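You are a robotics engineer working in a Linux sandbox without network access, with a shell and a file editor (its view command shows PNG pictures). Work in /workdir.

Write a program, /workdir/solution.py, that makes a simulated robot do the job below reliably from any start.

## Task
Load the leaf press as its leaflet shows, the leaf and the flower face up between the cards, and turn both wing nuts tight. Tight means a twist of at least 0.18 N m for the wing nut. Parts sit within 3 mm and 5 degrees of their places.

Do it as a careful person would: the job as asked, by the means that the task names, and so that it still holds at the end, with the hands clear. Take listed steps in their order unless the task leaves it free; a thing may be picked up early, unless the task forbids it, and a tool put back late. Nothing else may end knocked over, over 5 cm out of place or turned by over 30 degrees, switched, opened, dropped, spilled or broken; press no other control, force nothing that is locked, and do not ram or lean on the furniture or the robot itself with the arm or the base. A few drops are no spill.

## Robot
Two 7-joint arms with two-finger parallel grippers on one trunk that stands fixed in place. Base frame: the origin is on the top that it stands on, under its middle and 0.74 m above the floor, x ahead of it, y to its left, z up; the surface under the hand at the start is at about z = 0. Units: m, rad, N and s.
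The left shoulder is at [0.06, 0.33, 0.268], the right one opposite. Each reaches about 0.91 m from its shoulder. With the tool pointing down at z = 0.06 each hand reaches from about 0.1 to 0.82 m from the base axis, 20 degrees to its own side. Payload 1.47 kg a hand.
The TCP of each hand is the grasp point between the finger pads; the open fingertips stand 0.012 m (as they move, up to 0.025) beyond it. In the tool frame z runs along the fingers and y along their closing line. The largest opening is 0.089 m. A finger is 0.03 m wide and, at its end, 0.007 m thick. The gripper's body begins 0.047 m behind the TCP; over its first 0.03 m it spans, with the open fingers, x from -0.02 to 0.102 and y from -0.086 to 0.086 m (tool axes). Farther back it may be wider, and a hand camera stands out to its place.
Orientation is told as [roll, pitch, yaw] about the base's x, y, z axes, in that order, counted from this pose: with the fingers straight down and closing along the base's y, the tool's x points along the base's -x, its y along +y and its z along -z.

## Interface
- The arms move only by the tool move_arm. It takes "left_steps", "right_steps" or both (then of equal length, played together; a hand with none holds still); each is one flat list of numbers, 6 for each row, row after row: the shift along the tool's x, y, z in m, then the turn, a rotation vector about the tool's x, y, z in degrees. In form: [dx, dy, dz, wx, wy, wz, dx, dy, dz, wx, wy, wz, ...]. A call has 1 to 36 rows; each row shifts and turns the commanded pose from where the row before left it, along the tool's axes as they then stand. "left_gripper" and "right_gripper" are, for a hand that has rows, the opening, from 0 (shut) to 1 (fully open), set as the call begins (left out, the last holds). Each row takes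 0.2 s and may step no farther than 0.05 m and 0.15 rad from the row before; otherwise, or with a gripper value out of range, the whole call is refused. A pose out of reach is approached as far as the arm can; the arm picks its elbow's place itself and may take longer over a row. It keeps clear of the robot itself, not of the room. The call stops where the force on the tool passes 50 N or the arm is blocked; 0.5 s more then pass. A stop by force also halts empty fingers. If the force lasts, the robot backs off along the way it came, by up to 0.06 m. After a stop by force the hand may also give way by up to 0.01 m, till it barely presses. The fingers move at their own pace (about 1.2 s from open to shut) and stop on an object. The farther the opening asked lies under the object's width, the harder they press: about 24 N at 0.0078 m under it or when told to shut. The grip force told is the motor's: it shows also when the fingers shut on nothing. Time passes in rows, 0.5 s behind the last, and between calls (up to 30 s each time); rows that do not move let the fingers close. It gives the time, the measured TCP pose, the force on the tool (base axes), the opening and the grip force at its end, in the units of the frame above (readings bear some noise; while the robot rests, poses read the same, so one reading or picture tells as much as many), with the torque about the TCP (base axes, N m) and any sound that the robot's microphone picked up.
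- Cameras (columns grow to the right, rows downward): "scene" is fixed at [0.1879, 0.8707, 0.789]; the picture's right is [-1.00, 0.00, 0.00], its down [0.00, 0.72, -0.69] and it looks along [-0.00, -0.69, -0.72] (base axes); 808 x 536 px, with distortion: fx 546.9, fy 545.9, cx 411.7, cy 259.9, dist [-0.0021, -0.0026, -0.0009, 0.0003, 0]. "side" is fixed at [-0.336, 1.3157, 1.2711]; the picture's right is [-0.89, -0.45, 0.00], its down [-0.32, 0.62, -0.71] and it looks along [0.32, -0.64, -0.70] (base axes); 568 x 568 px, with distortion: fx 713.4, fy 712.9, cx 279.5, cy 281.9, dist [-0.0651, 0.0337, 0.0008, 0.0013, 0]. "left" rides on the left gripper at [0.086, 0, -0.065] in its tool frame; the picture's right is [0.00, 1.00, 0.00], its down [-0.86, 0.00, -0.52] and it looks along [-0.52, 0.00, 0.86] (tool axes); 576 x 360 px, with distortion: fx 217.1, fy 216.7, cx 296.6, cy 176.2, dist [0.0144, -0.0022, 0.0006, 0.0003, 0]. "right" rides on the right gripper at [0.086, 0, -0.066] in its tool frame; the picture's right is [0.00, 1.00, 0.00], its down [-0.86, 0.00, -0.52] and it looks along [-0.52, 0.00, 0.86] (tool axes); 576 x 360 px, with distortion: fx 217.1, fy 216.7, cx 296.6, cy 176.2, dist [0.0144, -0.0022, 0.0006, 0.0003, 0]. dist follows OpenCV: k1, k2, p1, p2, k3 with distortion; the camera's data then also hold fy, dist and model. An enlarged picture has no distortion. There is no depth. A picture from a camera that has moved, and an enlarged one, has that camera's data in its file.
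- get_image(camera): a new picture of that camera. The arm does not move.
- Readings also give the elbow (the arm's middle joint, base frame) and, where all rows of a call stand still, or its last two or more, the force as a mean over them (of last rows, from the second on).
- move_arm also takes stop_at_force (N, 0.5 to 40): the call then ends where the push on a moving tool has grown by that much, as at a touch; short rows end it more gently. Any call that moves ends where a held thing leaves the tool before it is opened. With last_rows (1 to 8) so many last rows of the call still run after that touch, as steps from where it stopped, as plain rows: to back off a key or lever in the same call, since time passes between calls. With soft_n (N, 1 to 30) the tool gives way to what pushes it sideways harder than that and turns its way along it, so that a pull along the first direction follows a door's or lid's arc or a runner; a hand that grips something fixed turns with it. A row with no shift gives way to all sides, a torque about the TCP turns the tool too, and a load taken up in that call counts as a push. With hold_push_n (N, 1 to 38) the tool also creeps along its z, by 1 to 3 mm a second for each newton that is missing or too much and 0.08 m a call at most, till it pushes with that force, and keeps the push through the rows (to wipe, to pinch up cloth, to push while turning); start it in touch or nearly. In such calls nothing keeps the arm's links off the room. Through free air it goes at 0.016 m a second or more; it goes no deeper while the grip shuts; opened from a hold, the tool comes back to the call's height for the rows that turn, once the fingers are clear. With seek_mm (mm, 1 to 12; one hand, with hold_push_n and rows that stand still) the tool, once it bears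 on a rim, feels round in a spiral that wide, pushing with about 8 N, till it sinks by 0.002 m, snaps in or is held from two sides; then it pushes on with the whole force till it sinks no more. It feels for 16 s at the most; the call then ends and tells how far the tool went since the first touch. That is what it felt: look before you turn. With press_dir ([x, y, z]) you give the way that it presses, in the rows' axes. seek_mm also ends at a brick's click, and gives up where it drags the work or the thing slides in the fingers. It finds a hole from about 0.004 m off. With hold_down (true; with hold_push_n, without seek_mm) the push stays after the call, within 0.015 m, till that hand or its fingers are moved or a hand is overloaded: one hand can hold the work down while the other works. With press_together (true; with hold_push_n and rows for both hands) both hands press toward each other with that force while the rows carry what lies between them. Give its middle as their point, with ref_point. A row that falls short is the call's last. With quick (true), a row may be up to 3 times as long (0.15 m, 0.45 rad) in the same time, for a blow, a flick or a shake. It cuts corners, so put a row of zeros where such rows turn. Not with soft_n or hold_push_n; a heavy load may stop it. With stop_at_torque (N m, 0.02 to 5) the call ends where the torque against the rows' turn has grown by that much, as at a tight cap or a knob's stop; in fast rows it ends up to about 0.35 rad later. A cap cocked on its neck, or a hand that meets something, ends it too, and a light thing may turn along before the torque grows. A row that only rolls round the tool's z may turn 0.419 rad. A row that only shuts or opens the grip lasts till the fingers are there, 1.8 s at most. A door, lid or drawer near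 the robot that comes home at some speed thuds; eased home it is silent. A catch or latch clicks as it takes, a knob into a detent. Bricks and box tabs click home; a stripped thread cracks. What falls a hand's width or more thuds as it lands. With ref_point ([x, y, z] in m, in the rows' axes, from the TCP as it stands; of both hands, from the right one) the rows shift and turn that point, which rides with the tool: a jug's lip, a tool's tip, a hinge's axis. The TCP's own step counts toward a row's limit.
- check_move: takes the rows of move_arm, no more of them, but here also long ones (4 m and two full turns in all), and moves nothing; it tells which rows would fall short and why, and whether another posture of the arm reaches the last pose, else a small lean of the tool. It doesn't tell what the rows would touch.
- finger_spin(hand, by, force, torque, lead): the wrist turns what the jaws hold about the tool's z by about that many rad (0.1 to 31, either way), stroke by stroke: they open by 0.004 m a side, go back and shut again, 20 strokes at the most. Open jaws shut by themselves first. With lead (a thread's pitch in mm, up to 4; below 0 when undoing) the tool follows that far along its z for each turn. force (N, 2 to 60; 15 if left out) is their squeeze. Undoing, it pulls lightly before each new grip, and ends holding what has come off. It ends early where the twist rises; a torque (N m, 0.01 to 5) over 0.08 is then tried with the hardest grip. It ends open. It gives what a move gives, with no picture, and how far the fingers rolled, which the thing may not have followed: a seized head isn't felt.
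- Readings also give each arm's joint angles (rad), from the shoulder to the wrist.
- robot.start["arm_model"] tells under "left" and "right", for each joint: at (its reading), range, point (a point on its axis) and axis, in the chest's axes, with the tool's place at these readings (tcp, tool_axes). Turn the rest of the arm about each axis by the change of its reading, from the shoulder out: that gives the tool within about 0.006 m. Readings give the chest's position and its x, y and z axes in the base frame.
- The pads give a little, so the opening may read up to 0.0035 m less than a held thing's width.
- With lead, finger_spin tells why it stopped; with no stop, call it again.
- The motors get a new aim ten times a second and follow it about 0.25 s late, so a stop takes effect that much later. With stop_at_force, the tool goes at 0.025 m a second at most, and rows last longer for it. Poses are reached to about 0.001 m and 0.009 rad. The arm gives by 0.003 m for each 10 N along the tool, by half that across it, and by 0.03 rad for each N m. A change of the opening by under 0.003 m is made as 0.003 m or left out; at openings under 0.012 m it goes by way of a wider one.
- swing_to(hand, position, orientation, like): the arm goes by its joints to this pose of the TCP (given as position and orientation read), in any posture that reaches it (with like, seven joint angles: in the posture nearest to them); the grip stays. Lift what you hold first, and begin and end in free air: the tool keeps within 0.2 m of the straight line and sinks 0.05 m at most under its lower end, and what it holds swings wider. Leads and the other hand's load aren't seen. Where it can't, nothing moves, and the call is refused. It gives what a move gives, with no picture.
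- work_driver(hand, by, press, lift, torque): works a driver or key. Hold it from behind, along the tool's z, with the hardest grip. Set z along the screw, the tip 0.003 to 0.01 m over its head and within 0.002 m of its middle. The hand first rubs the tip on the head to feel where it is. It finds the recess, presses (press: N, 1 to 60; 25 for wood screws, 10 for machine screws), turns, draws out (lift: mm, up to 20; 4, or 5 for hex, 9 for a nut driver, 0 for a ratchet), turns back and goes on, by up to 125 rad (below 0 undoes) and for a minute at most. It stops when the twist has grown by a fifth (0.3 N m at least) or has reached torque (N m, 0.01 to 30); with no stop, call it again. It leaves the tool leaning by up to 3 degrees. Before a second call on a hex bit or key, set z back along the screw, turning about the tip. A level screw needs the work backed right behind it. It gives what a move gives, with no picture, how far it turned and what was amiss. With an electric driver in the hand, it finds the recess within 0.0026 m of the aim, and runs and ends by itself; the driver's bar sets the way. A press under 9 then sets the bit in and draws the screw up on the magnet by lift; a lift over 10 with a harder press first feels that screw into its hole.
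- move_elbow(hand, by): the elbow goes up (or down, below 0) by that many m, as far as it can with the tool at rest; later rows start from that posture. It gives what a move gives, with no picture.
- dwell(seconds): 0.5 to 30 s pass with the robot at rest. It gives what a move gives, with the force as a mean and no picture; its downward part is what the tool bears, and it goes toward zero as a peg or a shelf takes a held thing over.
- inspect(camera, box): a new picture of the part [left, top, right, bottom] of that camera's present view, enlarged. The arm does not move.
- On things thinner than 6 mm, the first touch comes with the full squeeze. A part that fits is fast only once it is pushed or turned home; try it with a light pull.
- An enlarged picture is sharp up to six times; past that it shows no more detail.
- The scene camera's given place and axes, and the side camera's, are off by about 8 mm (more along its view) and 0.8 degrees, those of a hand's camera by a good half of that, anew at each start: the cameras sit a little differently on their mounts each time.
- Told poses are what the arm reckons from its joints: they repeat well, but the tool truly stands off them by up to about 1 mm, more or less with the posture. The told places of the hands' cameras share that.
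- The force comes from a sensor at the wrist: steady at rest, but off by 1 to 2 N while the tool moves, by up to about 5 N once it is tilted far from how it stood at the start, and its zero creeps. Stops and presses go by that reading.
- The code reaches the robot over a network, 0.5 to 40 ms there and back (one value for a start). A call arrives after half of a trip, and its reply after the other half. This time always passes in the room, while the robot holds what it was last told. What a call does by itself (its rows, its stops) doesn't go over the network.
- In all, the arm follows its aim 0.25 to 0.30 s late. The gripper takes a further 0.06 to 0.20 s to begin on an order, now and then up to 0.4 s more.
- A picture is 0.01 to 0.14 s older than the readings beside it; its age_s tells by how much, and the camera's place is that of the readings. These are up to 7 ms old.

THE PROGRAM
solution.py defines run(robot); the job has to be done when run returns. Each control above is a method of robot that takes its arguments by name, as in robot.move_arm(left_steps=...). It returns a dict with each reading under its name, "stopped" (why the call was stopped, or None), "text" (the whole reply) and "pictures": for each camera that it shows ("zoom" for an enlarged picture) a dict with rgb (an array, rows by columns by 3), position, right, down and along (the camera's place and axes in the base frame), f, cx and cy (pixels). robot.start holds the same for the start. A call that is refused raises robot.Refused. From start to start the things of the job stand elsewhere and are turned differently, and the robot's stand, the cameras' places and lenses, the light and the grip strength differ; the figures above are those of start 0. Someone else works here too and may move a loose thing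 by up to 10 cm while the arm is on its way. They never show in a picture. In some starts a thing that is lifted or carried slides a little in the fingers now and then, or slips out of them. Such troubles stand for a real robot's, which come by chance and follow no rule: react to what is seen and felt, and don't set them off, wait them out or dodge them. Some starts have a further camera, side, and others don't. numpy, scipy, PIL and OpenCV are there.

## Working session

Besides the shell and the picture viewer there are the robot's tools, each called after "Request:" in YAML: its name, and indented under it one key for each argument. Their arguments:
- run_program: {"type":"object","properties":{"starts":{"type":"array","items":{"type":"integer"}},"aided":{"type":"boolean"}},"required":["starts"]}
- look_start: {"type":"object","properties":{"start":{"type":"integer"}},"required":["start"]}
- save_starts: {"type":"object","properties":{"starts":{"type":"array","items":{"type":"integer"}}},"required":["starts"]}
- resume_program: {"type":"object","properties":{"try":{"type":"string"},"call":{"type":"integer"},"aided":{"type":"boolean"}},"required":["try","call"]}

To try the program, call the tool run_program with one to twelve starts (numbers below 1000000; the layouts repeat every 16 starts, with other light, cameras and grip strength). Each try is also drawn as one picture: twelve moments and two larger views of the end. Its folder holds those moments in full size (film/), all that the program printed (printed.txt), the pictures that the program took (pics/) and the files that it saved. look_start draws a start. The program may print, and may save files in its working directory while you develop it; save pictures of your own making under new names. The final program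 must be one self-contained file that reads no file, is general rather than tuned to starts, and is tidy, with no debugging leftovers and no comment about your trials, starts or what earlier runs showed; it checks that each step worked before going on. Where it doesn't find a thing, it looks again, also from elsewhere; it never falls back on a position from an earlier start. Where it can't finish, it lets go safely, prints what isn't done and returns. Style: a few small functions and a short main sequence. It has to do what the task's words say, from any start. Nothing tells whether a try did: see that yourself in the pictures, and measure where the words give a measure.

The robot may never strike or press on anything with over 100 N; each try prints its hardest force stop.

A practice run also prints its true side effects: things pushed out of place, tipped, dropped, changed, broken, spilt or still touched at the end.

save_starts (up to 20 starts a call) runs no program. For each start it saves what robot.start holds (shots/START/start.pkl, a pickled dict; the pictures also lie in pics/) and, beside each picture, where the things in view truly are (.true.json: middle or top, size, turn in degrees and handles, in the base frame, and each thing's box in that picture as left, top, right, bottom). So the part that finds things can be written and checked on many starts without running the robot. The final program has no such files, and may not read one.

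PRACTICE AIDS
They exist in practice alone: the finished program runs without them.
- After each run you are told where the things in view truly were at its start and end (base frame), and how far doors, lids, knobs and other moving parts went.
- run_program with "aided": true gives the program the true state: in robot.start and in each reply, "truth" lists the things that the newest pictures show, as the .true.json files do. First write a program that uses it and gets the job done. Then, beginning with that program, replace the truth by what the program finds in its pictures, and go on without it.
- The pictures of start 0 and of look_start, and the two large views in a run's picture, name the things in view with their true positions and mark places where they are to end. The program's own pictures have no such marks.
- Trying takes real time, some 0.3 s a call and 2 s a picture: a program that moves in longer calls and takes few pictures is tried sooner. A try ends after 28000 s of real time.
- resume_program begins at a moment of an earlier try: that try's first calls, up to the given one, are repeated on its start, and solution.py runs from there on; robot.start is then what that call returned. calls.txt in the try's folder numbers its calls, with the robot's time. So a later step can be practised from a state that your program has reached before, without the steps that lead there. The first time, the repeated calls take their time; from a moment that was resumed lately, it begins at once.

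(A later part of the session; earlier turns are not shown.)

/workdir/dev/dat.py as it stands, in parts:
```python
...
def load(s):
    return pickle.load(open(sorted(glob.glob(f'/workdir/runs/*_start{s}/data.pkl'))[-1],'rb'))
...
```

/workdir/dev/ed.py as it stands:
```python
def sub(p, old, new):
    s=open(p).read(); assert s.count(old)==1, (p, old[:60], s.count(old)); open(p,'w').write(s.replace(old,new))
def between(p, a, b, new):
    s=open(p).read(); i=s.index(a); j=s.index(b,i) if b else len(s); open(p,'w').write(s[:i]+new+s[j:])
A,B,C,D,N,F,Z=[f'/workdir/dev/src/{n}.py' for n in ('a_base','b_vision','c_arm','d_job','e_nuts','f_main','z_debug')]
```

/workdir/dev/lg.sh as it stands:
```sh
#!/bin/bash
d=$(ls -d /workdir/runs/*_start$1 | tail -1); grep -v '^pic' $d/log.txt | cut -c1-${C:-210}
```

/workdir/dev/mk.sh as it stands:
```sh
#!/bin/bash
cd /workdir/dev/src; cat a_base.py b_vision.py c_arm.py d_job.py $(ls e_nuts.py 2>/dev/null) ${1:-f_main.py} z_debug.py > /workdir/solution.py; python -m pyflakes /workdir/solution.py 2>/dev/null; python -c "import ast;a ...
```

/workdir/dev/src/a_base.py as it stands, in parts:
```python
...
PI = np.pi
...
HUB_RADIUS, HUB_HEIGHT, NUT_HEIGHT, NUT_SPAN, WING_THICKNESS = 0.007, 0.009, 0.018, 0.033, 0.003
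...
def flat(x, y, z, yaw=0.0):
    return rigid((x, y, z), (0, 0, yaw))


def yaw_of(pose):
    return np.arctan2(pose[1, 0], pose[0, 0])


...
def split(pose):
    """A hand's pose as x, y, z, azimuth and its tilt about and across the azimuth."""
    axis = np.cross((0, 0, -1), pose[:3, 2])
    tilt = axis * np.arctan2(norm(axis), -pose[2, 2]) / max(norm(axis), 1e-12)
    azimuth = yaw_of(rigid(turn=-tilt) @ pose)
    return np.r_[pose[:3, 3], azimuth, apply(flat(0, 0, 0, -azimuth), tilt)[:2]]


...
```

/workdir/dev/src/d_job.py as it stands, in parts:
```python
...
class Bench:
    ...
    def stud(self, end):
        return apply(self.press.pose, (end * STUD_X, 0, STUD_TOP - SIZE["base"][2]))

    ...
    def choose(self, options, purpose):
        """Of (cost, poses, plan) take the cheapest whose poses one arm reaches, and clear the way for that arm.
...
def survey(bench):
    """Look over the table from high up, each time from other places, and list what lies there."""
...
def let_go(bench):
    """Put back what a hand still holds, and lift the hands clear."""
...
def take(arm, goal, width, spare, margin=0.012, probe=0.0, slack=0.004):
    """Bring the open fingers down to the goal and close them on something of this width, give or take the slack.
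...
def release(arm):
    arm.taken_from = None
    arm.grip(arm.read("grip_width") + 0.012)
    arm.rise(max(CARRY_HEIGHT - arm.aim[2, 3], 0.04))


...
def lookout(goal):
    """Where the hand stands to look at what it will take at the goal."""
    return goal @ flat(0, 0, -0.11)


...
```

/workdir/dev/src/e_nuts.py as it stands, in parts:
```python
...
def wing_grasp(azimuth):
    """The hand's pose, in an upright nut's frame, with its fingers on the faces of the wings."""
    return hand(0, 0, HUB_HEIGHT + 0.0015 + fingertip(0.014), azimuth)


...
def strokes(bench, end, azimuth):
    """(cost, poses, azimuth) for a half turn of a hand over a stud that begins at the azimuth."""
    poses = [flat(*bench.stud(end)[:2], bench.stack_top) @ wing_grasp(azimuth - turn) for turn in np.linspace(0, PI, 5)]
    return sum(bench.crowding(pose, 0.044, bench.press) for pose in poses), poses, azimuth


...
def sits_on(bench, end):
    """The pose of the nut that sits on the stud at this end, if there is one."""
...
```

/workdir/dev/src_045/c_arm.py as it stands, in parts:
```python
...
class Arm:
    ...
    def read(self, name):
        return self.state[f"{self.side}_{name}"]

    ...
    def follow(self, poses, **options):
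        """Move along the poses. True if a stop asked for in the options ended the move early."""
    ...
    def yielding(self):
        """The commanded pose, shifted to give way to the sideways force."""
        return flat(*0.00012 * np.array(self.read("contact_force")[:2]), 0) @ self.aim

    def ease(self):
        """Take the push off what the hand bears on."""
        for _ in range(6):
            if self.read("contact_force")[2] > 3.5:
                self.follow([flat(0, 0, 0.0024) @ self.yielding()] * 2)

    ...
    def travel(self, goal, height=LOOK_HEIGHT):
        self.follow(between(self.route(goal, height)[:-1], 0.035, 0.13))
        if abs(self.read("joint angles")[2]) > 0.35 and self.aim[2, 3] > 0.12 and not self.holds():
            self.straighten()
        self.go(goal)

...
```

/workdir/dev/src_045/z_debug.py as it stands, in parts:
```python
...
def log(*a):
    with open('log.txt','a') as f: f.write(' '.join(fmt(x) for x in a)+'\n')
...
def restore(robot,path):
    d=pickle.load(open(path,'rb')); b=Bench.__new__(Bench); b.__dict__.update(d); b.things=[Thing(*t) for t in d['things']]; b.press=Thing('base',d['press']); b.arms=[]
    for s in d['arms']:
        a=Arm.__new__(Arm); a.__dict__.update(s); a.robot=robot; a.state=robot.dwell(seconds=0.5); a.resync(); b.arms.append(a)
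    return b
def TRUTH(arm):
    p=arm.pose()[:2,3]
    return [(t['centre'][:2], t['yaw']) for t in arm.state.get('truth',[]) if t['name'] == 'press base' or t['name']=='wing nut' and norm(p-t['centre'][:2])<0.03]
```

Request:
run_program:
  starts: [112,113,114,115,116,117,118,119]

```text
start 112: the program ran to its end; ended at 1372 s after 938 calls; force stops 0; side effects: none; picture: runs/045_start112/film.png
truly, at the start (base frame, m): press base middle [0.216, 0.057, 0.027], turned 2.0 degrees; corrugated card middle [0.33, 0.353, 0.016], turned 20.0 degrees; leaf blotter middle [0.254, -0.208, 0.016], turned -21.0 degrees; corrugated card middle [0.3, 0.433, 0.016], turned 20.0 degrees; flower blotter middle [0.359, 0.272, 0.016], turned 20.0 degrees; corrugated card middle [0.285, -0.127, 0.016], turned -21.0 degrees; top board middle [0.176, 0.526, 0.018], turned 174.0 degrees; wing nut middle [0.423, 0.137, 0.007], turned -157.0 degrees; wing nut middle [0.378, 0.027, 0.007], turned -50.0 degrees; leaf press leaflet middle [0.608, 0.136, 0.133], turned -94.0 degrees; long slatted rest middle [0.315, 0.393, 0.007], turned -70.0 degrees; mesh screen middle [0.357, 0.761, 0.06], turned 0.0 degrees; short slatted rest middle [0.269, -0.167, 0.007], turned -111.0 degrees; mesh screen middle [0.357, 0.797, 0.06], turned 0.0 degrees; mesh screen middle [0.357, 0.833, 0.06], turned 0.0 degrees; screen stand middle [0.357, 0.815, 0.018], turned -90.0 degrees
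truly, at the end (base frame, m): press base middle [0.21, 0.041, 0.027], turned -25.0 degrees; corrugated card middle [0.209, 0.041, 0.032], turned -26.0 degrees; leaf blotter middle [0.209, 0.042, 0.021], turned -25.0 degrees; corrugated card middle [0.209, 0.041, 0.025], turned -26.0 degrees; flower blotter middle [0.21, 0.041, 0.028], turned -25.0 degrees; corrugated card middle [0.209, 0.042, 0.018], turned -25.0 degrees; top board middle [0.21, 0.041, 0.04], turned 154.0 degrees; wing nut middle [0.132, 0.078, 0.055], turned 125.0 degrees; wing nut middle [0.287, 0.004, 0.055], turned -77.0 degrees; mesh screen middle [0.357, 0.761, 0.06], turned 0.0 degrees; mesh screen middle [0.357, 0.797, 0.06], turned 0.0 degrees; mesh screen middle [0.357, 0.833, 0.06], turned 0.0 degrees; flower brew flagon middle [0.377, -0.805, 0.068], turned -90.0 degrees; mesh screen middle [0.357, 0.869, 0.06], turned 0.0 degrees; screen stand middle [0.357, 0.815, 0.018], turned -90.0 degrees; red airlock middle [0.417, -0.552, 0.051], turned -90.0 degrees

start 113: the program ran to its end; ended at 1417 s after 927 calls; force stops 0; side effects: none; picture: runs/045_start113/film.png
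truly, at the start (base frame, m): press base middle [0.194, -0.086, 0.027], turned -88.0 degrees; corrugated card middle [0.287, 0.158, 0.016], turned 0.0 degrees; leaf blotter middle [0.245, -0.374, 0.016], turned -13.0 degrees; corrugated card middle [0.287, 0.244, 0.016], turned 0.0 degrees; flower blotter middle [0.287, 0.072, 0.016], turned 0.0 degrees; corrugated card middle [0.264, -0.29, 0.016], turned -13.0 degrees; top board middle [0.278, 0.391, 0.015], turned -146.0 degrees; wing nut middle [0.333, -0.049, 0.007], turned 55.0 degrees; wing nut middle [0.327, -0.2, 0.007], turned -145.0 degrees; leaf press leaflet middle [0.558, -0.059, 0.133], turned -92.0 degrees; long slatted rest middle [0.287, 0.201, 0.007], turned -90.0 degrees; short slatted rest middle [0.255, -0.332, 0.007], turned -103.0 degrees; root brew flagon middle [0.327, -0.525, 0.068], turned -90.0 degrees; airlock bell middle [0.202, -0.475, 0.016], turned -90.0 degrees
truly, at the end (base frame, m): press base middle [0.192, -0.088, 0.027], turned -99.0 degrees; corrugated card middle [0.192, -0.088, 0.032], turned -99.0 degrees; leaf blotter middle [0.192, -0.088, 0.021], turned -100.0 degrees; corrugated card middle [0.192, -0.088, 0.025], turned -99.0 degrees; flower blotter middle [0.193, -0.088, 0.028], turned -99.0 degrees; corrugated card middle [0.193, -0.087, 0.018], turned 81.0 degrees; top board middle [0.192, -0.088, 0.04], turned 81.0 degrees; wing nut middle [0.178, -0.173, 0.055], turned -112.0 degrees; wing nut middle [0.206, -0.003, 0.055], turned 143.0 degrees; mesh screen middle [0.307, 0.719, 0.06], turned 0.0 degrees; mesh screen middle [0.307, 0.683, 0.06], turned 0.0 degrees; mesh screen middle [0.307, 0.647, 0.06], turned 0.0 degrees; red airlock middle [0.367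, -0.702, 0.051], turned -90.0 degrees; mesh screen middle [0.307, 0.611, 0.06], turned 0.0 degrees; screen stand middle [0.307, 0.665, 0.018], turned -90.0 degrees; airlock block middle [0.367, -0.74, 0.017], turned -90.0 degrees

start 114: the program ran to its end; ended at 1360 s after 925 calls; force stops 0; side effects: none; picture: runs/045_start114/film.png
truly, at the start (base frame, m): press base middle [0.259, -0.194, 0.027], turned 16.0 degrees; corrugated card middle [0.263, 0.103, 0.016], turned -7.0 degrees; leaf blotter middle [0.364, -0.44, 0.016], turned -9.0 degrees; corrugated card middle [0.273, 0.189, 0.016], turned -7.0 degrees; flower blotter middle [0.253, 0.018, 0.016], turned -7.0 degrees; corrugated card middle [0.378, -0.355, 0.016], turned -9.0 degrees; top board middle [0.368, 0.348, 0.006], turned -42.0 degrees; wing nut middle [0.338, -0.079, 0.007], turned 11.0 degrees; wing nut middle [0.397, -0.14, 0.007], turned -88.0 degrees; leaf press leaflet middle [0.565, -0.06, 0.133], turned -93.0 degrees; short slatted rest middle [0.371, -0.397, 0.007], turned -99.0 degrees; long slatted rest middle [0.268, 0.146, 0.007], turned -97.0 degrees; root brew flagon middle [0.377, -0.575, 0.068], turned -90.0 degrees; airlock bell middle [0.252, -0.525, 0.016], turned -90.0 degrees; yellow airlock cap middle [0.417, -0.66, 0.006], turned -90.0 degrees
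truly, at the end (base frame, m): press base middle [0.231, -0.153, 0.027], turned -12.0 degrees; corrugated card middle [0.231, -0.153, 0.032], turned -12.0 degrees; leaf blotter middle [0.231, -0.152, 0.021], turned -12.0 degrees; corrugated card middle [0.232, -0.153, 0.025], turned -12.0 degrees; flower blotter middle [0.231, -0.153, 0.028], turned -12.0 degrees; corrugated card middle [0.231, -0.153, 0.018], turned -12.0 degrees; top board middle [0.231, -0.152, 0.04], turned -12.0 degrees; wing nut middle [0.315, -0.171, 0.055], turned 148.0 degrees; wing nut middle [0.147, -0.135, 0.055], turned 108.0 degrees; mesh screen middle [0.357, 0.669, 0.06], turned 0.0 degrees; mesh screen middle [0.357, 0.633, 0.06], turned 0.0 degrees; red airlock middle [0.417, -0.752, 0.051], turned -90.0 degrees; mesh screen middle [0.357, 0.597, 0.06], turned 0.0 degrees; mesh screen middle [0.357, 0.561, 0.06], turned 0.0 degrees; root brew flagon middle [0.377, -0.575, 0.068], turned -90.0 degrees; yellow bung middle [0.262, -0.595, 0.014], turned -90.0 degrees

start 115: the program ran to its end; ended at 1398 s after 940 calls; force stops 0; side effects: none; picture: runs/045_start115/film.png
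truly, at the start (base frame, m): press base middle [0.215, -0.089, 0.027], turned -85.0 degrees; corrugated card middle [0.245, 0.159, 0.016], turned -1.0 degrees; leaf blotter middle [0.291, -0.365, 0.016], turned 0.0 degrees; corrugated card middle [0.247, 0.245, 0.016], turned -1.0 degrees; flower blotter middle [0.243, 0.073, 0.016], turned -1.0 degrees; corrugated card middle [0.291, -0.279, 0.016], turned 0.0 degrees; top board middle [0.256, 0.389, 0.014], turned 50.0 degrees; wing nut middle [0.362, -0.112, 0.007], turned 51.0 degrees; wing nut middle [0.294, -0.113, 0.007], turned 137.0 degrees; leaf press leaflet middle [0.511, 0.035, 0.133], turned -91.0 degrees; short slatted rest middle [0.291, -0.322, 0.007], turned -90.0 degrees; long slatted rest middle [0.246, 0.202, 0.007], turned -91.0 degrees; root brew flagon middle [0.327, -0.525, 0.068], turned -90.0 degrees; airlock bell middle [0.202, -0.475, 0.016], turned -90.0 degrees; yellow airlock cap middle [0.367, -0.61, 0.006], turned -90.0 degrees
truly, at the end (base frame, m): press base middle [0.204, -0.082, 0.027], turned -92.0 degrees; corrugated card middle [0.203, -0.082, 0.032], turned -92.0 degrees; leaf blotter middle [0.203, -0.081, 0.021], turned -92.0 degrees; corrugated card middle [0.204, -0.082, 0.025], turned -92.0 degrees; flower blotter middle [0.203, -0.082, 0.028], turned -92.0 degrees; corrugated card middle [0.204, -0.082, 0.018], turned 88.0 degrees; top board middle [0.204, -0.081, 0.04], turned -92.0 degrees; wing nut middle [0.207, 0.004, 0.055], turned 147.0 degrees; wing nut middle [0.201, -0.168, 0.055], turned 73.0 degrees; red airlock middle [0.367, -0.702, 0.051], turned -90.0 degrees; mesh screen middle [0.307, 0.611, 0.06], turned 0.0 degrees; screen stand middle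 [0.307, 0.665, 0.018], turned -90.0 degrees; airlock block middle [0.367, -0.74, 0.017], turned -90.0 degrees; root brew flagon middle [0.327, -0.525, 0.068], turned -90.0 degrees; yellow airlock cap middle [0.367, -0.61, 0.006], turned -90.0 degrees; safe roof middle [0.122, 0.695, 0.017], turned -90.0 degrees

start 116: the program ran to its end; ended at 1406 s after 935 calls; force stops 0; side effects: none; picture: runs/045_start116/film.png
truly, at the start (base frame, m): press base middle [0.23, 0.155, 0.027], turned 164.0 degrees; corrugated card middle [0.263, 0.472, 0.016], turned -9.0 degrees; leaf blotter middle [0.235, -0.153, 0.016], turned 5.0 degrees; corrugated card middle [0.277, 0.557, 0.016], turned -9.0 degrees; flower blotter middle [0.249, 0.387, 0.016], turned -9.0 degrees; corrugated card middle [0.227, -0.068, 0.016], turned 5.0 degrees; top board middle [0.392, 0.6, 0.016], turned 136.0 degrees; wing nut middle [0.333, 0.25, 0.007], turned -177.0 degrees; wing nut middle [0.43, 0.137, 0.007], turned -92.0 degrees; leaf press leaflet middle [0.614, 0.232, 0.133], turned -94.0 degrees; safe roof middle [0.172, 0.945, 0.017], turned -90.0 degrees; root brew flagon middle [0.377, -0.275, 0.068], turned -90.0 degrees; mesh screen middle [0.357, 0.861, 0.06], turned 0.0 degrees; short slatted rest middle [0.231, -0.11, 0.007], turned -85.0 degrees; mesh screen middle [0.357, 0.897, 0.06], turned 0.0 degrees; long slatted rest middle [0.27, 0.514, 0.007], turned -99.0 degrees
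truly, at the end (base frame, m): press base middle [0.22, 0.144, 0.027], turned 174.0 degrees; corrugated card middle [0.22, 0.144, 0.032], turned -7.0 degrees; leaf blotter middle [0.22, 0.143, 0.021], turned -6.0 degrees; corrugated card middle [0.221, 0.144, 0.025], turned -7.0 degrees; flower blotter middle [0.22, 0.144, 0.028], turned -7.0 degrees; corrugated card middle [0.219, 0.144, 0.018], turned -6.0 degrees; top board middle [0.221, 0.144, 0.04], turned 173.0 degrees; wing nut middle [0.306, 0.135, 0.055], turned 100.0 degrees; wing nut middle [0.135, 0.154, 0.055], turned 152.0 degrees; flower brew flagon middle [0.377, -0.705, 0.068], turned -90.0 degrees; mesh screen middle [0.357, 0.861, 0.06], turned 0.0 degrees; mesh screen middle [0.357, 0.897, 0.06], turned 0.0 degrees; mesh screen middle [0.357, 0.933, 0.06], turned 0.0 degrees; mesh screen middle [0.357, 0.969, 0.06], turned 0.0 degrees; screen stand middle [0.357, 0.915, 0.018], turned -90.0 degrees; long slatted rest middle [0.27, 0.514, 0.007], turned -99.0 degrees

start 117: the program ran to its end; ended at 1523 s after 1021 calls; force stops 0; side effects: none; picture: runs/045_start117/film.png
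truly, at the start (base frame, m): press base middle [0.192, -0.167, 0.027], turned 159.0 degrees; corrugated card middle [0.271, 0.104, 0.016], turned 2.0 degrees; leaf blotter middle [0.316, -0.414, 0.016], turned -16.0 degrees; corrugated card middle [0.267, 0.19, 0.016], turned 2.0 degrees; flower blotter middle [0.274, 0.018, 0.016], turned 2.0 degrees; corrugated card middle [0.339, -0.331, 0.016], turned -16.0 degrees; top board middle [0.302, 0.329, 0.016], turned -97.0 degrees; wing nut middle [0.352, -0.222, 0.007], turned 107.0 degrees; wing nut middle [0.412, -0.133, 0.007], turned 12.0 degrees; long slatted rest middle [0.269, 0.147, 0.007], turned -88.0 degrees; leaf press leaflet middle [0.598, -0.205, 0.133], turned -88.0 degrees; short slatted rest middle [0.328, -0.373, 0.007], turned -106.0 degrees; root brew flagon middle [0.377, -0.575, 0.068], turned -90.0 degrees; airlock bell middle [0.252, -0.525, 0.016], turned -90.0 degrees
truly, at the end (base frame, m): press base middle [0.185, -0.17, 0.027], turned 157.0 degrees; corrugated card middle [0.185, -0.17, 0.025], turned -22.0 degrees; leaf blotter middle [0.185, -0.17, 0.021], turned -23.0 degrees; corrugated card middle [0.185, -0.17, 0.032], turned -22.0 degrees; flower blotter middle [0.185, -0.17, 0.028], turned -22.0 degrees; corrugated card middle [0.185, -0.17, 0.018], turned -23.0 degrees; top board middle [0.185, -0.17, 0.04], turned -22.0 degrees; wing nut middle [0.264, -0.203, 0.055], turned 159.0 degrees; wing nut middle [0.106, -0.137, 0.055], turned 112.0 degrees; mesh screen middle [0.357, 0.669, 0.06], turned 0.0 degrees; mesh screen middle [0.357, 0.633, 0.06], turned 0.0 degrees; mesh screen middle [0.357, 0.597, 0.06], turned 0.0 degrees; red airlock middle [0.417, -0.752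, 0.051], turned -90.0 degrees; mesh screen middle [0.357, 0.561, 0.06], turned 0.0 degrees; root brew flagon middle [0.377, -0.575, 0.068], turned -90.0 degrees; yellow bung middle [0.262, -0.595, 0.014], turned -90.0 degrees
layer 6 (board): the left arm stopped short: out of reach

start 118: the program ran to its end; ended at 1507 s after 938 calls; force stops 0; side effects: none; picture: runs/045_start118/film.png
truly, at the start (base frame, m): press base middle [0.233, 0.061, 0.027], turned -174.0 degrees; corrugated card middle [0.32, 0.296, 0.016], turned -2.0 degrees; leaf blotter middle [0.225, -0.197, 0.016], turned 15.0 degrees; corrugated card middle [0.323, 0.382, 0.016], turned -2.0 degrees; flower blotter middle [0.317, 0.21, 0.016], turned -2.0 degrees; corrugated card middle [0.202, -0.114, 0.016], turned 15.0 degrees; top board middle [0.243, 0.52, 0.017], turned -64.0 degrees; wing nut middle [0.428, 0.102, 0.007], turned -52.0 degrees; wing nut middle [0.359, -0.034, 0.007], turned -18.0 degrees; long slatted rest middle [0.322, 0.339, 0.007], turned -92.0 degrees; leaf press leaflet middle [0.588, 0.156, 0.133], turned -99.0 degrees; short slatted rest middle [0.213, -0.155, 0.007], turned -75.0 degrees; mesh screen middle [0.357, 0.761, 0.06], turned 0.0 degrees; root brew flagon middle [0.377, -0.375, 0.068], turned -90.0 degrees; mesh screen middle [0.357, 0.797, 0.06], turned 0.0 degrees; airlock bell middle [0.252, -0.325, 0.016], turned -90.0 degrees
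truly, at the end (base frame, m): press base middle [0.223, 0.05, 0.027], turned -176.0 degrees; corrugated card middle [0.224, 0.05, 0.025], turned 4.0 degrees; leaf blotter middle [0.223, 0.051, 0.021], turned 4.0 degrees; corrugated card middle [0.223, 0.051, 0.032], turned 4.0 degrees; flower blotter middle [0.223, 0.05, 0.028], turned 4.0 degrees; corrugated card middle [0.223, 0.05, 0.018], turned 4.0 degrees; top board middle [0.223, 0.05, 0.04], turned -176.0 degrees; wing nut middle [0.138, 0.044, 0.055], turned 103.0 degrees; wing nut middle [0.309, 0.056, 0.055], turned -78.0 degrees; mesh screen middle [0.357, 0.761, 0.06], turned 0.0 degrees; mesh screen middle [0.357, 0.797, 0.06], turned 0.0 degrees; mesh screen middle [0.357, 0.833, 0.06], turned 0.0 degrees; flower brew flagon middle [0.377, -0.805, 0.068], turned -90.0 degrees; mesh screen middle [0.357, 0.869, 0.06], turned 0.0 degrees; screen stand middle [0.357, 0.815, 0.018], turned -90.0 degrees; red airlock middle [0.417, -0.552, 0.051], turned -90.0 degrees

start 119: the program ran to its end; ended at 1700 s after 1105 calls; force stops 0; side effects: none; picture: runs/045_start119/film.png
truly, at the start (base frame, m): press base middle [0.255, -0.012, 0.027], turned -97.0 degrees; corrugated card middle [0.249, 0.278, 0.016], turned -19.0 degrees; leaf blotter middle [0.299, -0.355, 0.016], turned 5.0 degrees; corrugated card middle [0.277, 0.359, 0.016], turned -19.0 degrees; flower blotter middle [0.22, 0.197, 0.016], turned -19.0 degrees; corrugated card middle [0.292, -0.269, 0.016], turned 5.0 degrees; top board middle [0.391, 0.418, 0.018], turned 157.0 degrees; wing nut middle [0.335, -0.009, 0.007], turned -97.0 degrees; wing nut middle [0.38, -0.012, 0.007], turned 136.0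 degrees; leaf press leaflet middle [0.602, 0.039, 0.133], turned -94.0 degrees; long slatted rest middle [0.263, 0.318, 0.007], turned -109.0 degrees; short slatted rest middle [0.296, -0.312, 0.007], turned -85.0 degrees; root brew flagon middle [0.377, -0.475, 0.068], turned -90.0 degrees; mesh screen middle [0.357, 0.661, 0.06], turned 0.0 degrees; airlock bell middle [0.252, -0.425, 0.016], turned -90.0 degrees
truly, at the end (base frame, m): press base middle [0.245, -0.018, 0.027], turned -103.0 degrees; corrugated card middle [0.244, -0.018, 0.032], turned -103.0 degrees; leaf blotter middle [0.244, -0.018, 0.021], turned 77.0 degrees; corrugated card middle [0.245, -0.018, 0.025], turned -103.0 degrees; flower blotter middle [0.244, -0.018, 0.028], turned 77.0 degrees; corrugated card middle [0.245, -0.018, 0.018], turned 77.0 degrees; top board middle [0.245, -0.018, 0.04], turned 77.0 degrees; wing nut middle [0.264, 0.066, 0.055], turned -71.0 degrees; wing nut middle [0.225, -0.102, 0.055], turned 152.0 degrees; mesh screen middle [0.357, 0.733, 0.06], turned 0.0 degrees; mesh screen middle [0.357, 0.697, 0.06], turned 0.0 degrees; mesh screen middle [0.357, 0.769, 0.06], turned 0.0 degrees; mesh screen middle [0.357, 0.661, 0.06], turned 0.0 degrees; red airlock middle [0.417, -0.652, 0.051], turned -90.0 degrees; screen stand middle [0.357, 0.715, 0.018], turned -90.0 degrees; airlock block middle [0.417, -0.69, 0.017], turned -90.0 degrees
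layer 6 (board): the board does not lie in the press
wing nut 2: the nut does not run down the thread
```

```bash
cd /workdir/dev; ./lg.sh 117 | awk '/^DONE layer 5/{on=1} /^DONE layer 6/{on=0} on' | cut -c1-260; echo ======; ./lg.sh 119 | awk '/^DONE layer 5/{on=1} /^DONE layer 6/{on=0} on' | cut -c1-170
```

```text
DONE layer 5 (card) 131.2 422.1
choose look at the board right 0.006978 [ 0.3     0.3272  0.145   1.4137 -0.     -0.    ] 1
 * 431.6 right [ 0.3587  0.3172  0.1448  1.4116 -0.002  -0.    ] [-0.1 -0.1 -0.2] elb 0.322  []
lying board 0.9955 [0.3006 0.3308 0.0222] 82.79 [ -1.5895 -14.0821] 
choose take layer 6 left 0.01679 [ 0.2951  0.3168  0.0372 -1.6932  0.2458 -0.028 ] 12
action restage
choose shift the board left 0.009643 [ 0.297   0.3317  0.0367 -1.6932  0.2458 -0.028 ] 4
grasp -3.269e-34 7.017e-15
lying board 0.9955 [0.3002 0.3311 0.0216] 83.05 [ -1.7939 -14.1264] 
 * 475.3 left [ 0.2703  0.3388  0.1431 -1.6908  0.2459 -0.0313] [-0.1 -0.2 0.1] elb 0.3732  [left hand out of reach, approached as far as the arm can: row 1 (row 1: the arm would meet the robot's body; short by
MISHAP layer 6 (board) the left arm stopped short: out of reach
survey board 0.91(300,327,81) nut 0.00(349,-225,0) nut 0.00(411,-133,0) base 0.00(190,-167,-21)
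choose look at the board left 0.009035 [ 0.3     0.3275  0.145  -1.7279 -0.     -0.    ] 1
lying board 0.9955 [0.3002 0.3309 0.0222] 83.06 [ -2.0154 -13.8879] 
choose take layer 6 left 0.01596 [ 0.2985  0.3467  0.0362 -1.6876  0.2424 -0.0355] 6
action restage
choose shift the board left 0.01296 [ 0.2985  0.3467  0.0362 -1.6876  0.2424 -0.0355] 7
grasp 0.015 7.017e-15
lying board 0.9893 [0.3002 0.3311 0.0217] 83.09 [ -1.774  -13.9524] 
 * 615.7 left [ 0.2819  0.3505  0.1044 -1.6866  0.2429 -0.0333] [-0.2 0.1 0.1] elb 0.3299  []
took 0.056 0.056 21.5 0 0.004657 [-0.3 0.3 -0.2]
choose take layer 6 right 0.008765 [ 0.27    0.1026  0.041   0.0524 -0.     -0.    ] 4
action load_slab
stud 0.9879 2.8 1.4
press 0.9018 [ 0.1927 -0.1664] -20.9 -0.03377
lying board 1 [0.2703 0.1029 0.026 ] -176.8 [ 0.1228 -0.2959] 
took 0.056 0.056 21.7 0 0.004657 [0 -0.5 0.6]
hole 0.9585 -0.2 0.5
in hand 0.8696 [ 0.     -0.2648  0.0343] [-0.0002 -1.071   1.6907]
 * 700.9 right [ 0.1924 -0.1664  0.0597 -0.3686 -0.      0.006 ] [-0.4 -0.6 1.1] elb 0.5351 stopped in row 21 (right hand): the force on the tool changed by as much as was asked; the commanded pose now lies on 
lowered 0.001103 [-0.4 -0.6 1.1] [0.08 0.01 -0.01]
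choose check layer 6 right 0.006695 [ 0.1927 -0.1664  0.15   -0.3648 -0.     -0.    ] 1
stud 0.9822 -0.4 -0.3
press 0.8482 [ 0.1924 -0.1667] -20.96 -0.132
check board 0.9911 0.5274 [-0.0218  0.3072  0.5895]
======
DONE layer 5 (card) 446.9 273.8
choose look at the board left 0.002874 [ 0.3875  0.4152  0.145  -0.3665 -0.      0.    ] 1
lying board 1 [0.3913 0.4176 0.024 ] -22.89 [-6.4662 -0.4381] 
choose take layer 6 left 0.004804 [ 0.3929  0.417   0.0389 -0.3991 -0.0077  0.1129] 4
action load_slab
stud 0.9921 -0.3 -0.1
press 0.8438 [ 0.2548 -0.0124] 82.89 0.04751
lying board 0.9866 [0.3915 0.4175 0.0242] -22.91 [-6.785  -0.4386] 
took 0.0561 0.056 17 0 0.004657 [0.6 0 0]
hole 0.9227 0.6 -0
in hand 0.8889 [ 0.     -0.0721 -0.5356] [ 0.      0.3453 -1.5429]
 * 509.9 left [ 0.2551 -0.0118  0.0609 -1.6936 -0.002   0.004 ] [-0.1 -0.2 0.5] elb 0.557 stopped in row 21 (left hand): the force on the tool changed by as much as was a
lowered 0.000832 [-0.1 -0.2 0.5] [0.05 0.03 0.03]
choose check layer 6 left 0.001804 [ 0.2548 -0.0124  0.15   -1.6949 -0.     -0.    ] 1
stud 0.9892 0.2 -0
press 0.7917 [ 0.2547 -0.0123] 83.1 0.122
check board 0.9167 0.7859 [-4.6758  0.877   4.5877]
MISHAP layer 6 (board) the board does not lie in the press
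survey board 0.92(255,-12,83) nut 0.00(334,-10,0) nut 0.00(378,-13,0) base 0.00(254,-12,83)
choose check layer 6 right 0.001807 [ 0.2547 -0.0123  0.15    1.4503 -0.     -0.    ] 1
stud 0.9879 0.4 0.1
press 0.8571 [ 0.255  -0.0122] 83.02 -0.1029
check board 0.9018 0.4879 [0.3568 0.46   0.8572]
choose check layer 6 left 0.004802 [ 0.255  -0.0122  0.15   -1.6927 -0.      0.    ] 1
stud 0.989 -0.1 -0
press 0.8229 [ 0.2553 -0.0123] 82.79 -0.07566
check board 0.9271 0.7766 [-3.5692  1.1671  3.7384]
choose look at the board left 0.002768 [ 0.255  -0.0122  0.145  -1.6755 -0.     -0.    ] 1
lying board 0.8208 [ 0.2548 -0.0122  0.0455] 83.12 [ 0.0992 -0.1402] 
choose take layer 6 left 0.01266 [ 0.2548 -0.0123  0.0605 -1.6908  0.0024  0.0017] 2
action restage
choose shift the board right 0.01501 [ 0.2548 -0.0123  0.0605  1.4507 -0.0024 -0.0017] 3
grasp 0 7.017e-15
lying board 0.6786 [ 0.2533 -0.0119  0.0483] 83.84 [ 1.4279 -2.1814] 
took 0.0563 0.056 19.5 0 0.004657 [-0.4 0.3 0.4]
 * 686.3 right [ 0.3003 -0.3559  0.045   0.1026 -0.002  -0.005 ] [-0.6 0.3 -0.6] elb 0.556 stopped in row 20 (right hand): the force on the tool changed by as much as was
choose take layer 6 right 0.004423 [ 0.3    -0.3557  0.041   0.1047 -0.      0.    ] 4
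action load_slab
stud 0.9919 -1.5 0.2
press 0.8929 [ 0.2545 -0.0122] 83.27 -0.0932
lying board 1 [ 0.3009 -0.3557  0.0263] 5.919 [0.0799 0.1207] 
took 0.0561 0.056 16.1 0 0.004657 [-0.5 0.5 0.1]
hole 0.8869 0.6 -0.2
in hand 0.95 [-0.0002 -0.1637 -0.3354] [0.0004 3.3636 0.7844]
 * 737.6 right [ 0.2545 -0.0118  0.0605  1.4576  0.002  -0.007 ] [-0.7 0.9 0.8] elb 0.561 stopped in row 21 (right hand): the force on the tool changed by as much as was 
lowered 0.001061 [-0.7 0.9 0.8] [-0.2 -0.09 -0.02]
choose check layer 6 right 0.006811 [ 0.2545 -0.0122  0.15    1.4533 -0.      0.    ] 1
stud 0.9867 0.2 0.2
press 0.8214 [ 0.2545 -0.0119] 83.14 -0.1207
check board 0.9464 0.555 [ 0.0009 -0.0661  0.7504]
```

```bash
cd /workdir/dev; ./lg.sh 119 | awk '/^DONE wing nut 1/{on=1} on' | cut -c1-170
```

```text
DONE wing nut 1 641.3 1132
choose look at a nut left 0.002485 [ 0.3299  0.0344  0.1    -0.7854 -0.      0.    ] 1
nut 0.8493 [ 0.374  -0.0184  0.007 ] 136.7 [0.6857 0.7279 0.    ]
choose take nut 2 right 0.009964 [ 0.3894 -0.002   0.026   0.8152 -0.      0.    ] 4
action move_nut 0.033 0.004
nut 0.8925 [ 0.3736 -0.0183  0.007 ] 137 [0.682  0.7313 0.    ]
 * 1191 right [ 0.3889 -0.0016  0.024   0.8216  0.     -0.002 ] [-0.6 -0.5 1.3] elb 0.5261 stopped in row 27 (right hand): the force on the tool changed by as much as was
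took 0.0328 0.033 16.7 0.002291 0.004291 [-0.6 -0.1 0.3]
 * 1206 right [ 0.2457 -0.0169  0.0777  0.5294 -0.0011 -1.101 ] [-0.8 0.1 1] elb 0.563 stopped in row 20 (right hand): the force on the tool changed by as much as was ask
choose look at a nut right 0.005392 [ 0.2543 -0.0801  0.1134  1.5708 -0.      0.    ] 1
nut 0.8345 [ 0.2493 -0.0155  0.045 ] 118.5 [0. 0. 1.]
choose take nut 2 left 0.01067 [ 0.2493 -0.0155  0.0808 -1.074  -0.     -0.    ] 8
action fit_on -1
nut 0.8187 [ 0.2493 -0.0147  0.045 ] 118.3 [0. 0. 1.]
took 0.0033 0.003 24.7 0 0 [0.9 -0.8 0.9]
held [ 0.3306 -0.0617 34.9989]
stud 0.9831 -18.9 -7.8
 * 1271 left [ 0.2247 -0.1052  0.0861  0.3896  0.003   0.003 ] [1.1 -0.5 0.8] elb 0.545 stopped in row 9 (left hand): the force on the tool changed by as much as was aske
sunk 0.002999 [-0.2 3 9] []
stroke [ 0.2261 -0.1059  0.0854 -2.7486] [1.4 1.2 13.3] 0.07 0.02 []
stroke [ 0.2256 -0.1062  0.0848 -2.7466] [-0.9 -0.7 12] 0.06 0.04 []
stroke [ 0.2267 -0.1064  0.0851 -2.7486] [-0.3 0.9 14.1] 0.06 0.03 []
stroke [ 0.2269 -0.105   0.0849 -2.7556] [0.4 -1.7 12.8] 0.06 0.03 []
stroke [ 0.2268 -0.1046  0.0839 -2.7476] [0.6 0.2 12.4] 0.05 0.02 []
stroke [ 0.2263 -0.1035  0.0839 -2.7456] [0.2 0.1 12.7] 0.06 0.03 []
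MISHAP wing nut 2 the nut does not run down the thread
survey nut 0.00(223,-102,0) base 0.00(240,-17,81)
choose look at a stud left 0.003245 [ 0.2265 -0.0343  0.114  -1.5708 -0.      0.    ] 1
nut 0.8309 [ 0.2259 -0.1014  0.045 ] 22.3 [0. 0. 1.]
stud 0.9963 -0.7 0.3
choose take a nut on its stud left 0.04479 [ 0.2259 -0.1014  0.0808  0.3892 -0.     -0.    ] 5
 * 1516 left [ 0.2256 -0.1019  0.0829  0.3906  0.      0.    ] [0.7 0 1.2] elb 0.5451 stopped in row 24 (left hand): the force on the tool changed by as much as was asked
took 0.0033 0.003 25.5 0.0021 0 [1 -0.9 0.8]
  step 3.063 0.02 [-1.6 4.4 23.8] []
  step 2.979 0.02 [-1.9 3.7 24.6] []
  step 2.908 0.03 [0.1 2.6 25.8] []
stroke [ 0.2267 -0.1032  0.0829 -2.7496] [2.2 -1.3 11.5] 0.05 0.03 []
stroke [ 0.2273 -0.1038  0.0822 -2.7506] [0.2 1.1 13.1] 0.06 0.04 []
stroke [ 0.2266 -0.1035  0.0817 -2.7506] [0.2 -0.1 11] 0.06 0.03 []
stroke [ 0.2263 -0.1031  0.0807 -2.7486] [0.4 1.4 13.9] 0.06 0.03 []
stroke [ 0.2268 -0.1037  0.0804 -2.7506] [1.3 -0.9 12.6] 0.06 0.03 []
stroke [ 0.2268 -0.1042  0.0803 -2.7566] [0.4 1 14.1] 0.06 0.04 []
  step 2.747 0.13 [-2.2 2.3 12.3] []
  step 2.669 0.18 [-1 3.2 23.7] []
  step 2.588 0.24 [-1.6 3.8 26] []
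  step 2.508 0.27 [-2 2 24.8] []
  step 2.43 0.3 [-0.3 2.7 24.5] []
  step 2.351 0.33 [-1.1 1.9 26.1] []
  step 2.271 0.34 [-1.8 0.3 23.8] []
stroke [ 0.2273 -0.1054  0.0793 -0.4817] [-1.8 0.3 23.8] 0.37 0.03 []
DONE wing nut 2 1688 1485
```

```bash
cd /workdir/dev; cat src/m_nuts.py; tail -3 /workdir/runs/045_start113/calls.txt | cut -c1-200; for s in 112 113 114 115 116 117 118 119; do echo -n "$s: "; awk '/^  step/{printf "%s ",$3} /^stroke/{n++} /^DONE wing/{printf "(%d strokes) | ",n; n=0}' /workdir/runs/045_start$s/log.txt; echo; done; for s in 112 113 114 115 116 117 118 119; do echo -n "$s: "; awk '/^stroke/{gsub(/[\[\]]/,"");printf "%.1f ",$4*1000} /^DONE wing/{printf "| "}' /workdir/runs/045_start$s/log.txt; echo; done
```

```text
def run(robot):
    bench = restore(robot, '/workdir/runs/019_start7/cp_6_0.pkl')
    try:
        for end in (1, -1):
            persist(bench, f"nut {end}", add_nut, end)
        for end in (1, -1):
            log('again')
            arm = regrip_nut(bench, end)
            for push in (9, 17, 25, 25, 25):
                arm.follow([arm.yielding()] * 4, hold_push_n=push)
            for tq in (0.2, 0.26, 0.32):
                m0 = arm.read('moment')[2]; a0 = split(arm.pose())[3]; log(m0, TRUTH(arm))
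                r = arm.follow([arm.aim @ flat(0, 0, 0, 0.012 * k) for k in range(1, 31)], hold_push_n=25, stop_at_torque=max(tq - m0, 0.02))
                log(tq, r, a0 - split(arm.pose())[3], arm.read('contact_force'), arm.read('moment'), TRUTH(arm))
            arm.ease(); release(arm)
    except Unfinished as step:
        print(f"Not done: {step} and all after it.")
925 1414.3 s move_arm
926 1416.0 s swing_to
927 1417.2 s move_arm
112: 0.16 0.19 0.24 0.22 0.29 0.29 0.34 0.34 (13 strokes) | 0.17 0.23 0.24 0.29 0.27 0.34 0.34 0.4 (13 strokes) | 
113: 0.13 0.17 0.17 0.24 0.1 0.21 0.36 0.32 0.23 0.43 (13 strokes) | 0.14 0.17 0.2 0.24 0.25 0.3 0.33 0.33 0.37 (13 strokes) | 
114: 0.23 0.2 0.21 0.26 0.27 0.31 0.33 0.41 (13 strokes) | 0.16 0.18 0.22 0.24 0.3 0.36 0.34 (13 strokes) | 
115: 0.15 0.2 0.28 0.34 0.28 0.32 0.2 0.33 0.52 (13 strokes) | 0.15 0.17 0.2 0.24 0.26 0.29 0.34 0.37 (13 strokes) | 
116: 0.15 0.19 0.21 0.24 0.29 0.3 0.33 0.37 (13 strokes) | 0.19 0.19 0.22 0.25 0.28 0.32 0.39 (13 strokes) | 
117: 0.2 0.18 0.19 0.33 0.28 0.37 (13 strokes) | 0.22 0.19 0.25 0.26 0.36 0.39 (13 strokes) | 
118: 0.09 0.09 0.12 0.14 0.16 0.18 0.21 0.29 0.25 0.29 0.32 0.35 0.43 (13 strokes) | 0.19 0.19 0.21 0.26 0.28 0.33 0.33 0.38 (13 strokes) | 
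119: 0.19 0.2 0.23 0.29 0.33 0.35 (13 strokes) | 0.02 0.02 0.03 0.13 0.18 0.24 0.27 0.3 0.33 0.34 (13 strokes) | 
112: 85.8 85.2 84.5 83.9 83.7 82.9 82.7 82.0 81.8 81.4 80.9 80.3 79.7 | 85.3 85.4 84.9 84.2 83.8 82.9 82.4 82.2 81.9 81.3 80.8 79.9 79.6 | 
113: 85.2 84.6 84.2 83.6 83.5 83.0 82.2 81.7 81.3 80.7 79.8 79.6 78.9 | 85.5 85.3 84.6 84.2 83.9 84.2 82.9 82.0 82.0 81.0 80.8 80.4 79.7 | 
114: 84.6 84.4 83.4 83.4 82.7 82.2 82.1 81.3 81.1 80.3 79.8 79.3 78.6 | 85.5 84.9 84.4 84.0 83.3 82.9 82.3 81.6 81.4 80.9 80.5 79.9 79.3 | 
115: 85.6 85.0 84.2 83.7 83.2 82.8 82.3 81.9 81.4 80.9 80.2 79.6 79.3 | 85.2 85.1 84.7 84.2 83.7 83.3 82.7 81.8 81.6 80.8 80.3 79.7 79.4 | 
116: 85.3 84.4 84.2 83.5 83.2 82.9 82.2 81.8 81.0 80.5 79.8 79.9 79.3 | 85.0 84.7 83.7 83.3 82.7 82.1 81.8 81.4 80.8 80.0 79.7 79.4 79.1 | 
117: 89.0 87.6 86.3 84.8 84.5 82.9 82.5 81.8 81.5 80.9 80.6 79.8 79.6 | 87.0 85.9 84.8 83.8 83.0 82.6 82.1 81.5 81.0 80.5 80.1 79.5 79.3 | 
118: 84.8 85.0 84.3 83.7 83.3 82.6 82.1 81.8 81.1 80.4 80.4 79.7 79.2 | 84.9 84.8 84.5 83.3 83.7 82.6 82.3 81.7 81.1 80.6 81.0 80.0 79.3 | 
119: 85.5 85.2 84.4 84.3 84.3 83.1 82.3 82.3 81.6 81.0 80.5 80.0 80.2 | 85.4 84.8 85.1 84.9 83.9 83.9 82.9 82.2 81.7 80.7 80.4 80.3 79.3 | 
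```

View /workdir/runs/045_start114/film.png

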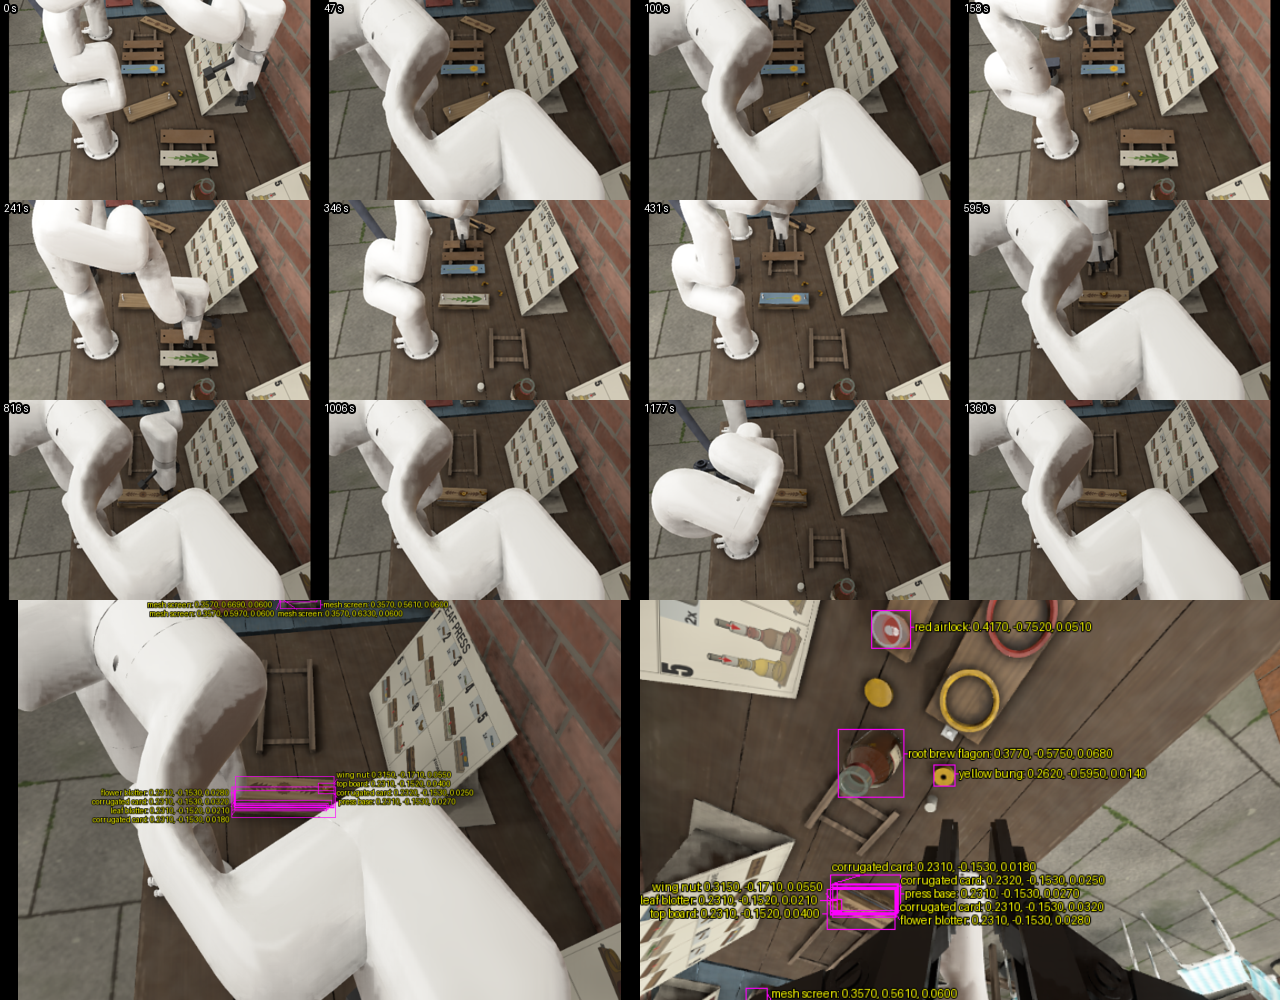

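```bash
cd /workdir/dev; cat > src/m_probe.py <<'EOF'


def run(robot):
    bench = restore(robot, '/workdir/runs/045_start113/cp_6_2.pkl')
    for end in (1, -1):
        pose = sits_on(bench, end)
        bench.press.pose = flat(*(pose[:3, 3] - bench.stud(end))[:2], 0) @ bench.press.pose
        arm, azimuth = bench.choose([strokes(bench, end, yaw_of(pose) + turn) for turn in (0, PI)], "probe")
        goal = flat(*bench.stud(end)[:2], bench.stack_top) @ wing_grasp(azimuth)
        arm.travel(lookout(goal))
        take(arm, goal, WING_THICKNESS, 0.009, 0.007)
        for push in (9, 17, 25, 25, 25):
            arm.follow([arm.yielding()] * 4, hold_push_n=push)
        log('  step', 0, arm.read("moment")[2] - arm.idle_moment, TRUTH(arm))
        for k in range(12):
            arm.follow([arm.yielding() @ flat(0, 0, 0, 0.025 * share) for share in (1 / 3, 2 / 3, 1, 1, 1)], hold_push_n=25)
            twist = arm.read("moment")[2] - arm.idle_moment
            log('  step', np.degrees(split(arm.pose())[3]), twist, arm.read('contact_force'), TRUTH(arm))
            if twist > 0.42: break
        arm.ease(); release(arm)
EOF
./mk.sh m_probe.py
```

```text
(no output)
```

Request:
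resume_program:
  try: "045_start113"
  call: 927
  aided: true

```text
start 113: the program crashed; ended at 1434 s after 9 calls; force stops 0; side effects: none; picture: runs/046_start113/film.png
truly, at the start (base frame, m): press base middle [0.194, -0.086, 0.027], turned -88.0 degrees; corrugated card middle [0.287, 0.158, 0.016], turned 0.0 degrees; leaf blotter middle [0.245, -0.374, 0.016], turned -13.0 degrees; corrugated card middle [0.287, 0.244, 0.016], turned 0.0 degrees; flower blotter middle [0.287, 0.072, 0.016], turned 0.0 degrees; corrugated card middle [0.264, -0.29, 0.016], turned -13.0 degrees; top board middle [0.278, 0.391, 0.015], turned -146.0 degrees; wing nut middle [0.333, -0.049, 0.007], turned 55.0 degrees; wing nut middle [0.327, -0.2, 0.007], turned -145.0 degrees; leaf press leaflet middle [0.558, -0.059, 0.133], turned -92.0 degrees; long slatted rest middle [0.287, 0.201, 0.007], turned -90.0 degrees; short slatted rest middle [0.255, -0.332, 0.007], turned -103.0 degrees; root brew flagon middle [0.327, -0.525, 0.068], turned -90.0 degrees; airlock bell middle [0.202, -0.475, 0.016], turned -90.0 degrees
truly, at the end (base frame, m): press base middle [0.192, -0.088, 0.027], turned -99.0 degrees; corrugated card middle [0.192, -0.088, 0.032], turned -99.0 degrees; leaf blotter middle [0.192, -0.088, 0.021], turned -100.0 degrees; corrugated card middle [0.192, -0.088, 0.025], turned -99.0 degrees; flower blotter middle [0.193, -0.088, 0.028], turned -99.0 degrees; corrugated card middle [0.193, -0.087, 0.018], turned 81.0 degrees; top board middle [0.192, -0.088, 0.04], turned 81.0 degrees; wing nut middle [0.178, -0.173, 0.055], turned -112.0 degrees; wing nut middle [0.206, -0.003, 0.055], turned 143.0 degrees; short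 slatted rest middle [0.255, -0.332, 0.007], turned -103.0 degrees; red airlock middle [0.367, -0.702, 0.051], turned -90.0 degrees; leaf press leaflet middle [0.558, -0.059, 0.133], turned -92.0 degrees; long slatted rest middle [0.287, 0.201, 0.007], turned -90.0 degrees; airlock block middle [0.367, -0.74, 0.017], turned -90.0 degrees; root brew flagon middle [0.327, -0.525, 0.068], turned -90.0 degrees; yellow airlock cap middle [0.367, -0.61, 0.006], turned -90.0 degrees
Traceback (most recent call last):
  File "solution.py", line 1534, in run
    bench.press.pose = flat(*(pose[:3, 3] - bench.stud(end))[:2], 0) @ bench.press.pose
                              ~~~~^^^^^^^
TypeError: 'NoneType' object is not subscriptable
```

```bash
cd /workdir/dev; cat /workdir/runs/046_start113/log.txt; python off.py 046 1 0; python - <<'EOF'
import pickle,numpy as np
cp=pickle.load(open('/workdir/runs/045_start113/cp_6_2.pkl','rb')); p=cp['press']; print(p[:2,3],np.degrees(np.arctan2(p[1,0],p[0,0])))
EOF
```

```text
choose look at a stud left 0.001692 [ 0.2142 -0.1154  0.114  -1.5708 -0.      0.    ] 1
pic 0
nut 0.7572 [ 0.1776 -0.1739  0.045 ] 67.88 [0. 0. 1.]
pic 1
stud 0.5264 1.3 11.1
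[ 0.21069963 -0.09744251] -87.68922128970424
```

View /workdir/dev/a.png

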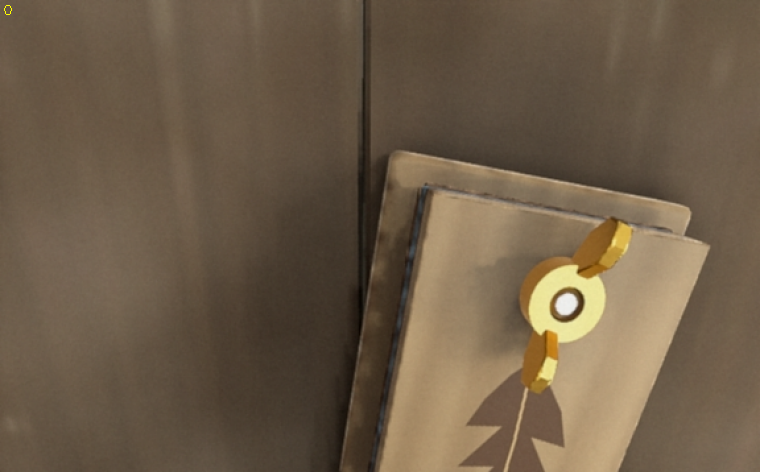

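```bash
cd /workdir/dev; python - <<'EOF'
from ed import *
P='/workdir/dev/src/m_probe.py'
sub(P,'''    for end in (1, -1):
        pose = sits_on''','''    for end in (1, -1):
        survey(bench)
        pose = sits_on''')
sub(P,'''        arm.ease(); release(arm)
''','''        arm.ease()
        if end == -1:
            arm.follow([arm.aim @ flat(0, 0, 0, a) for a in np.linspace(0, 0.7, 30)])
        release(arm)
    let_go(bench)
''')
EOF
./mk.sh m_probe.py
```

```text
(no output)
```

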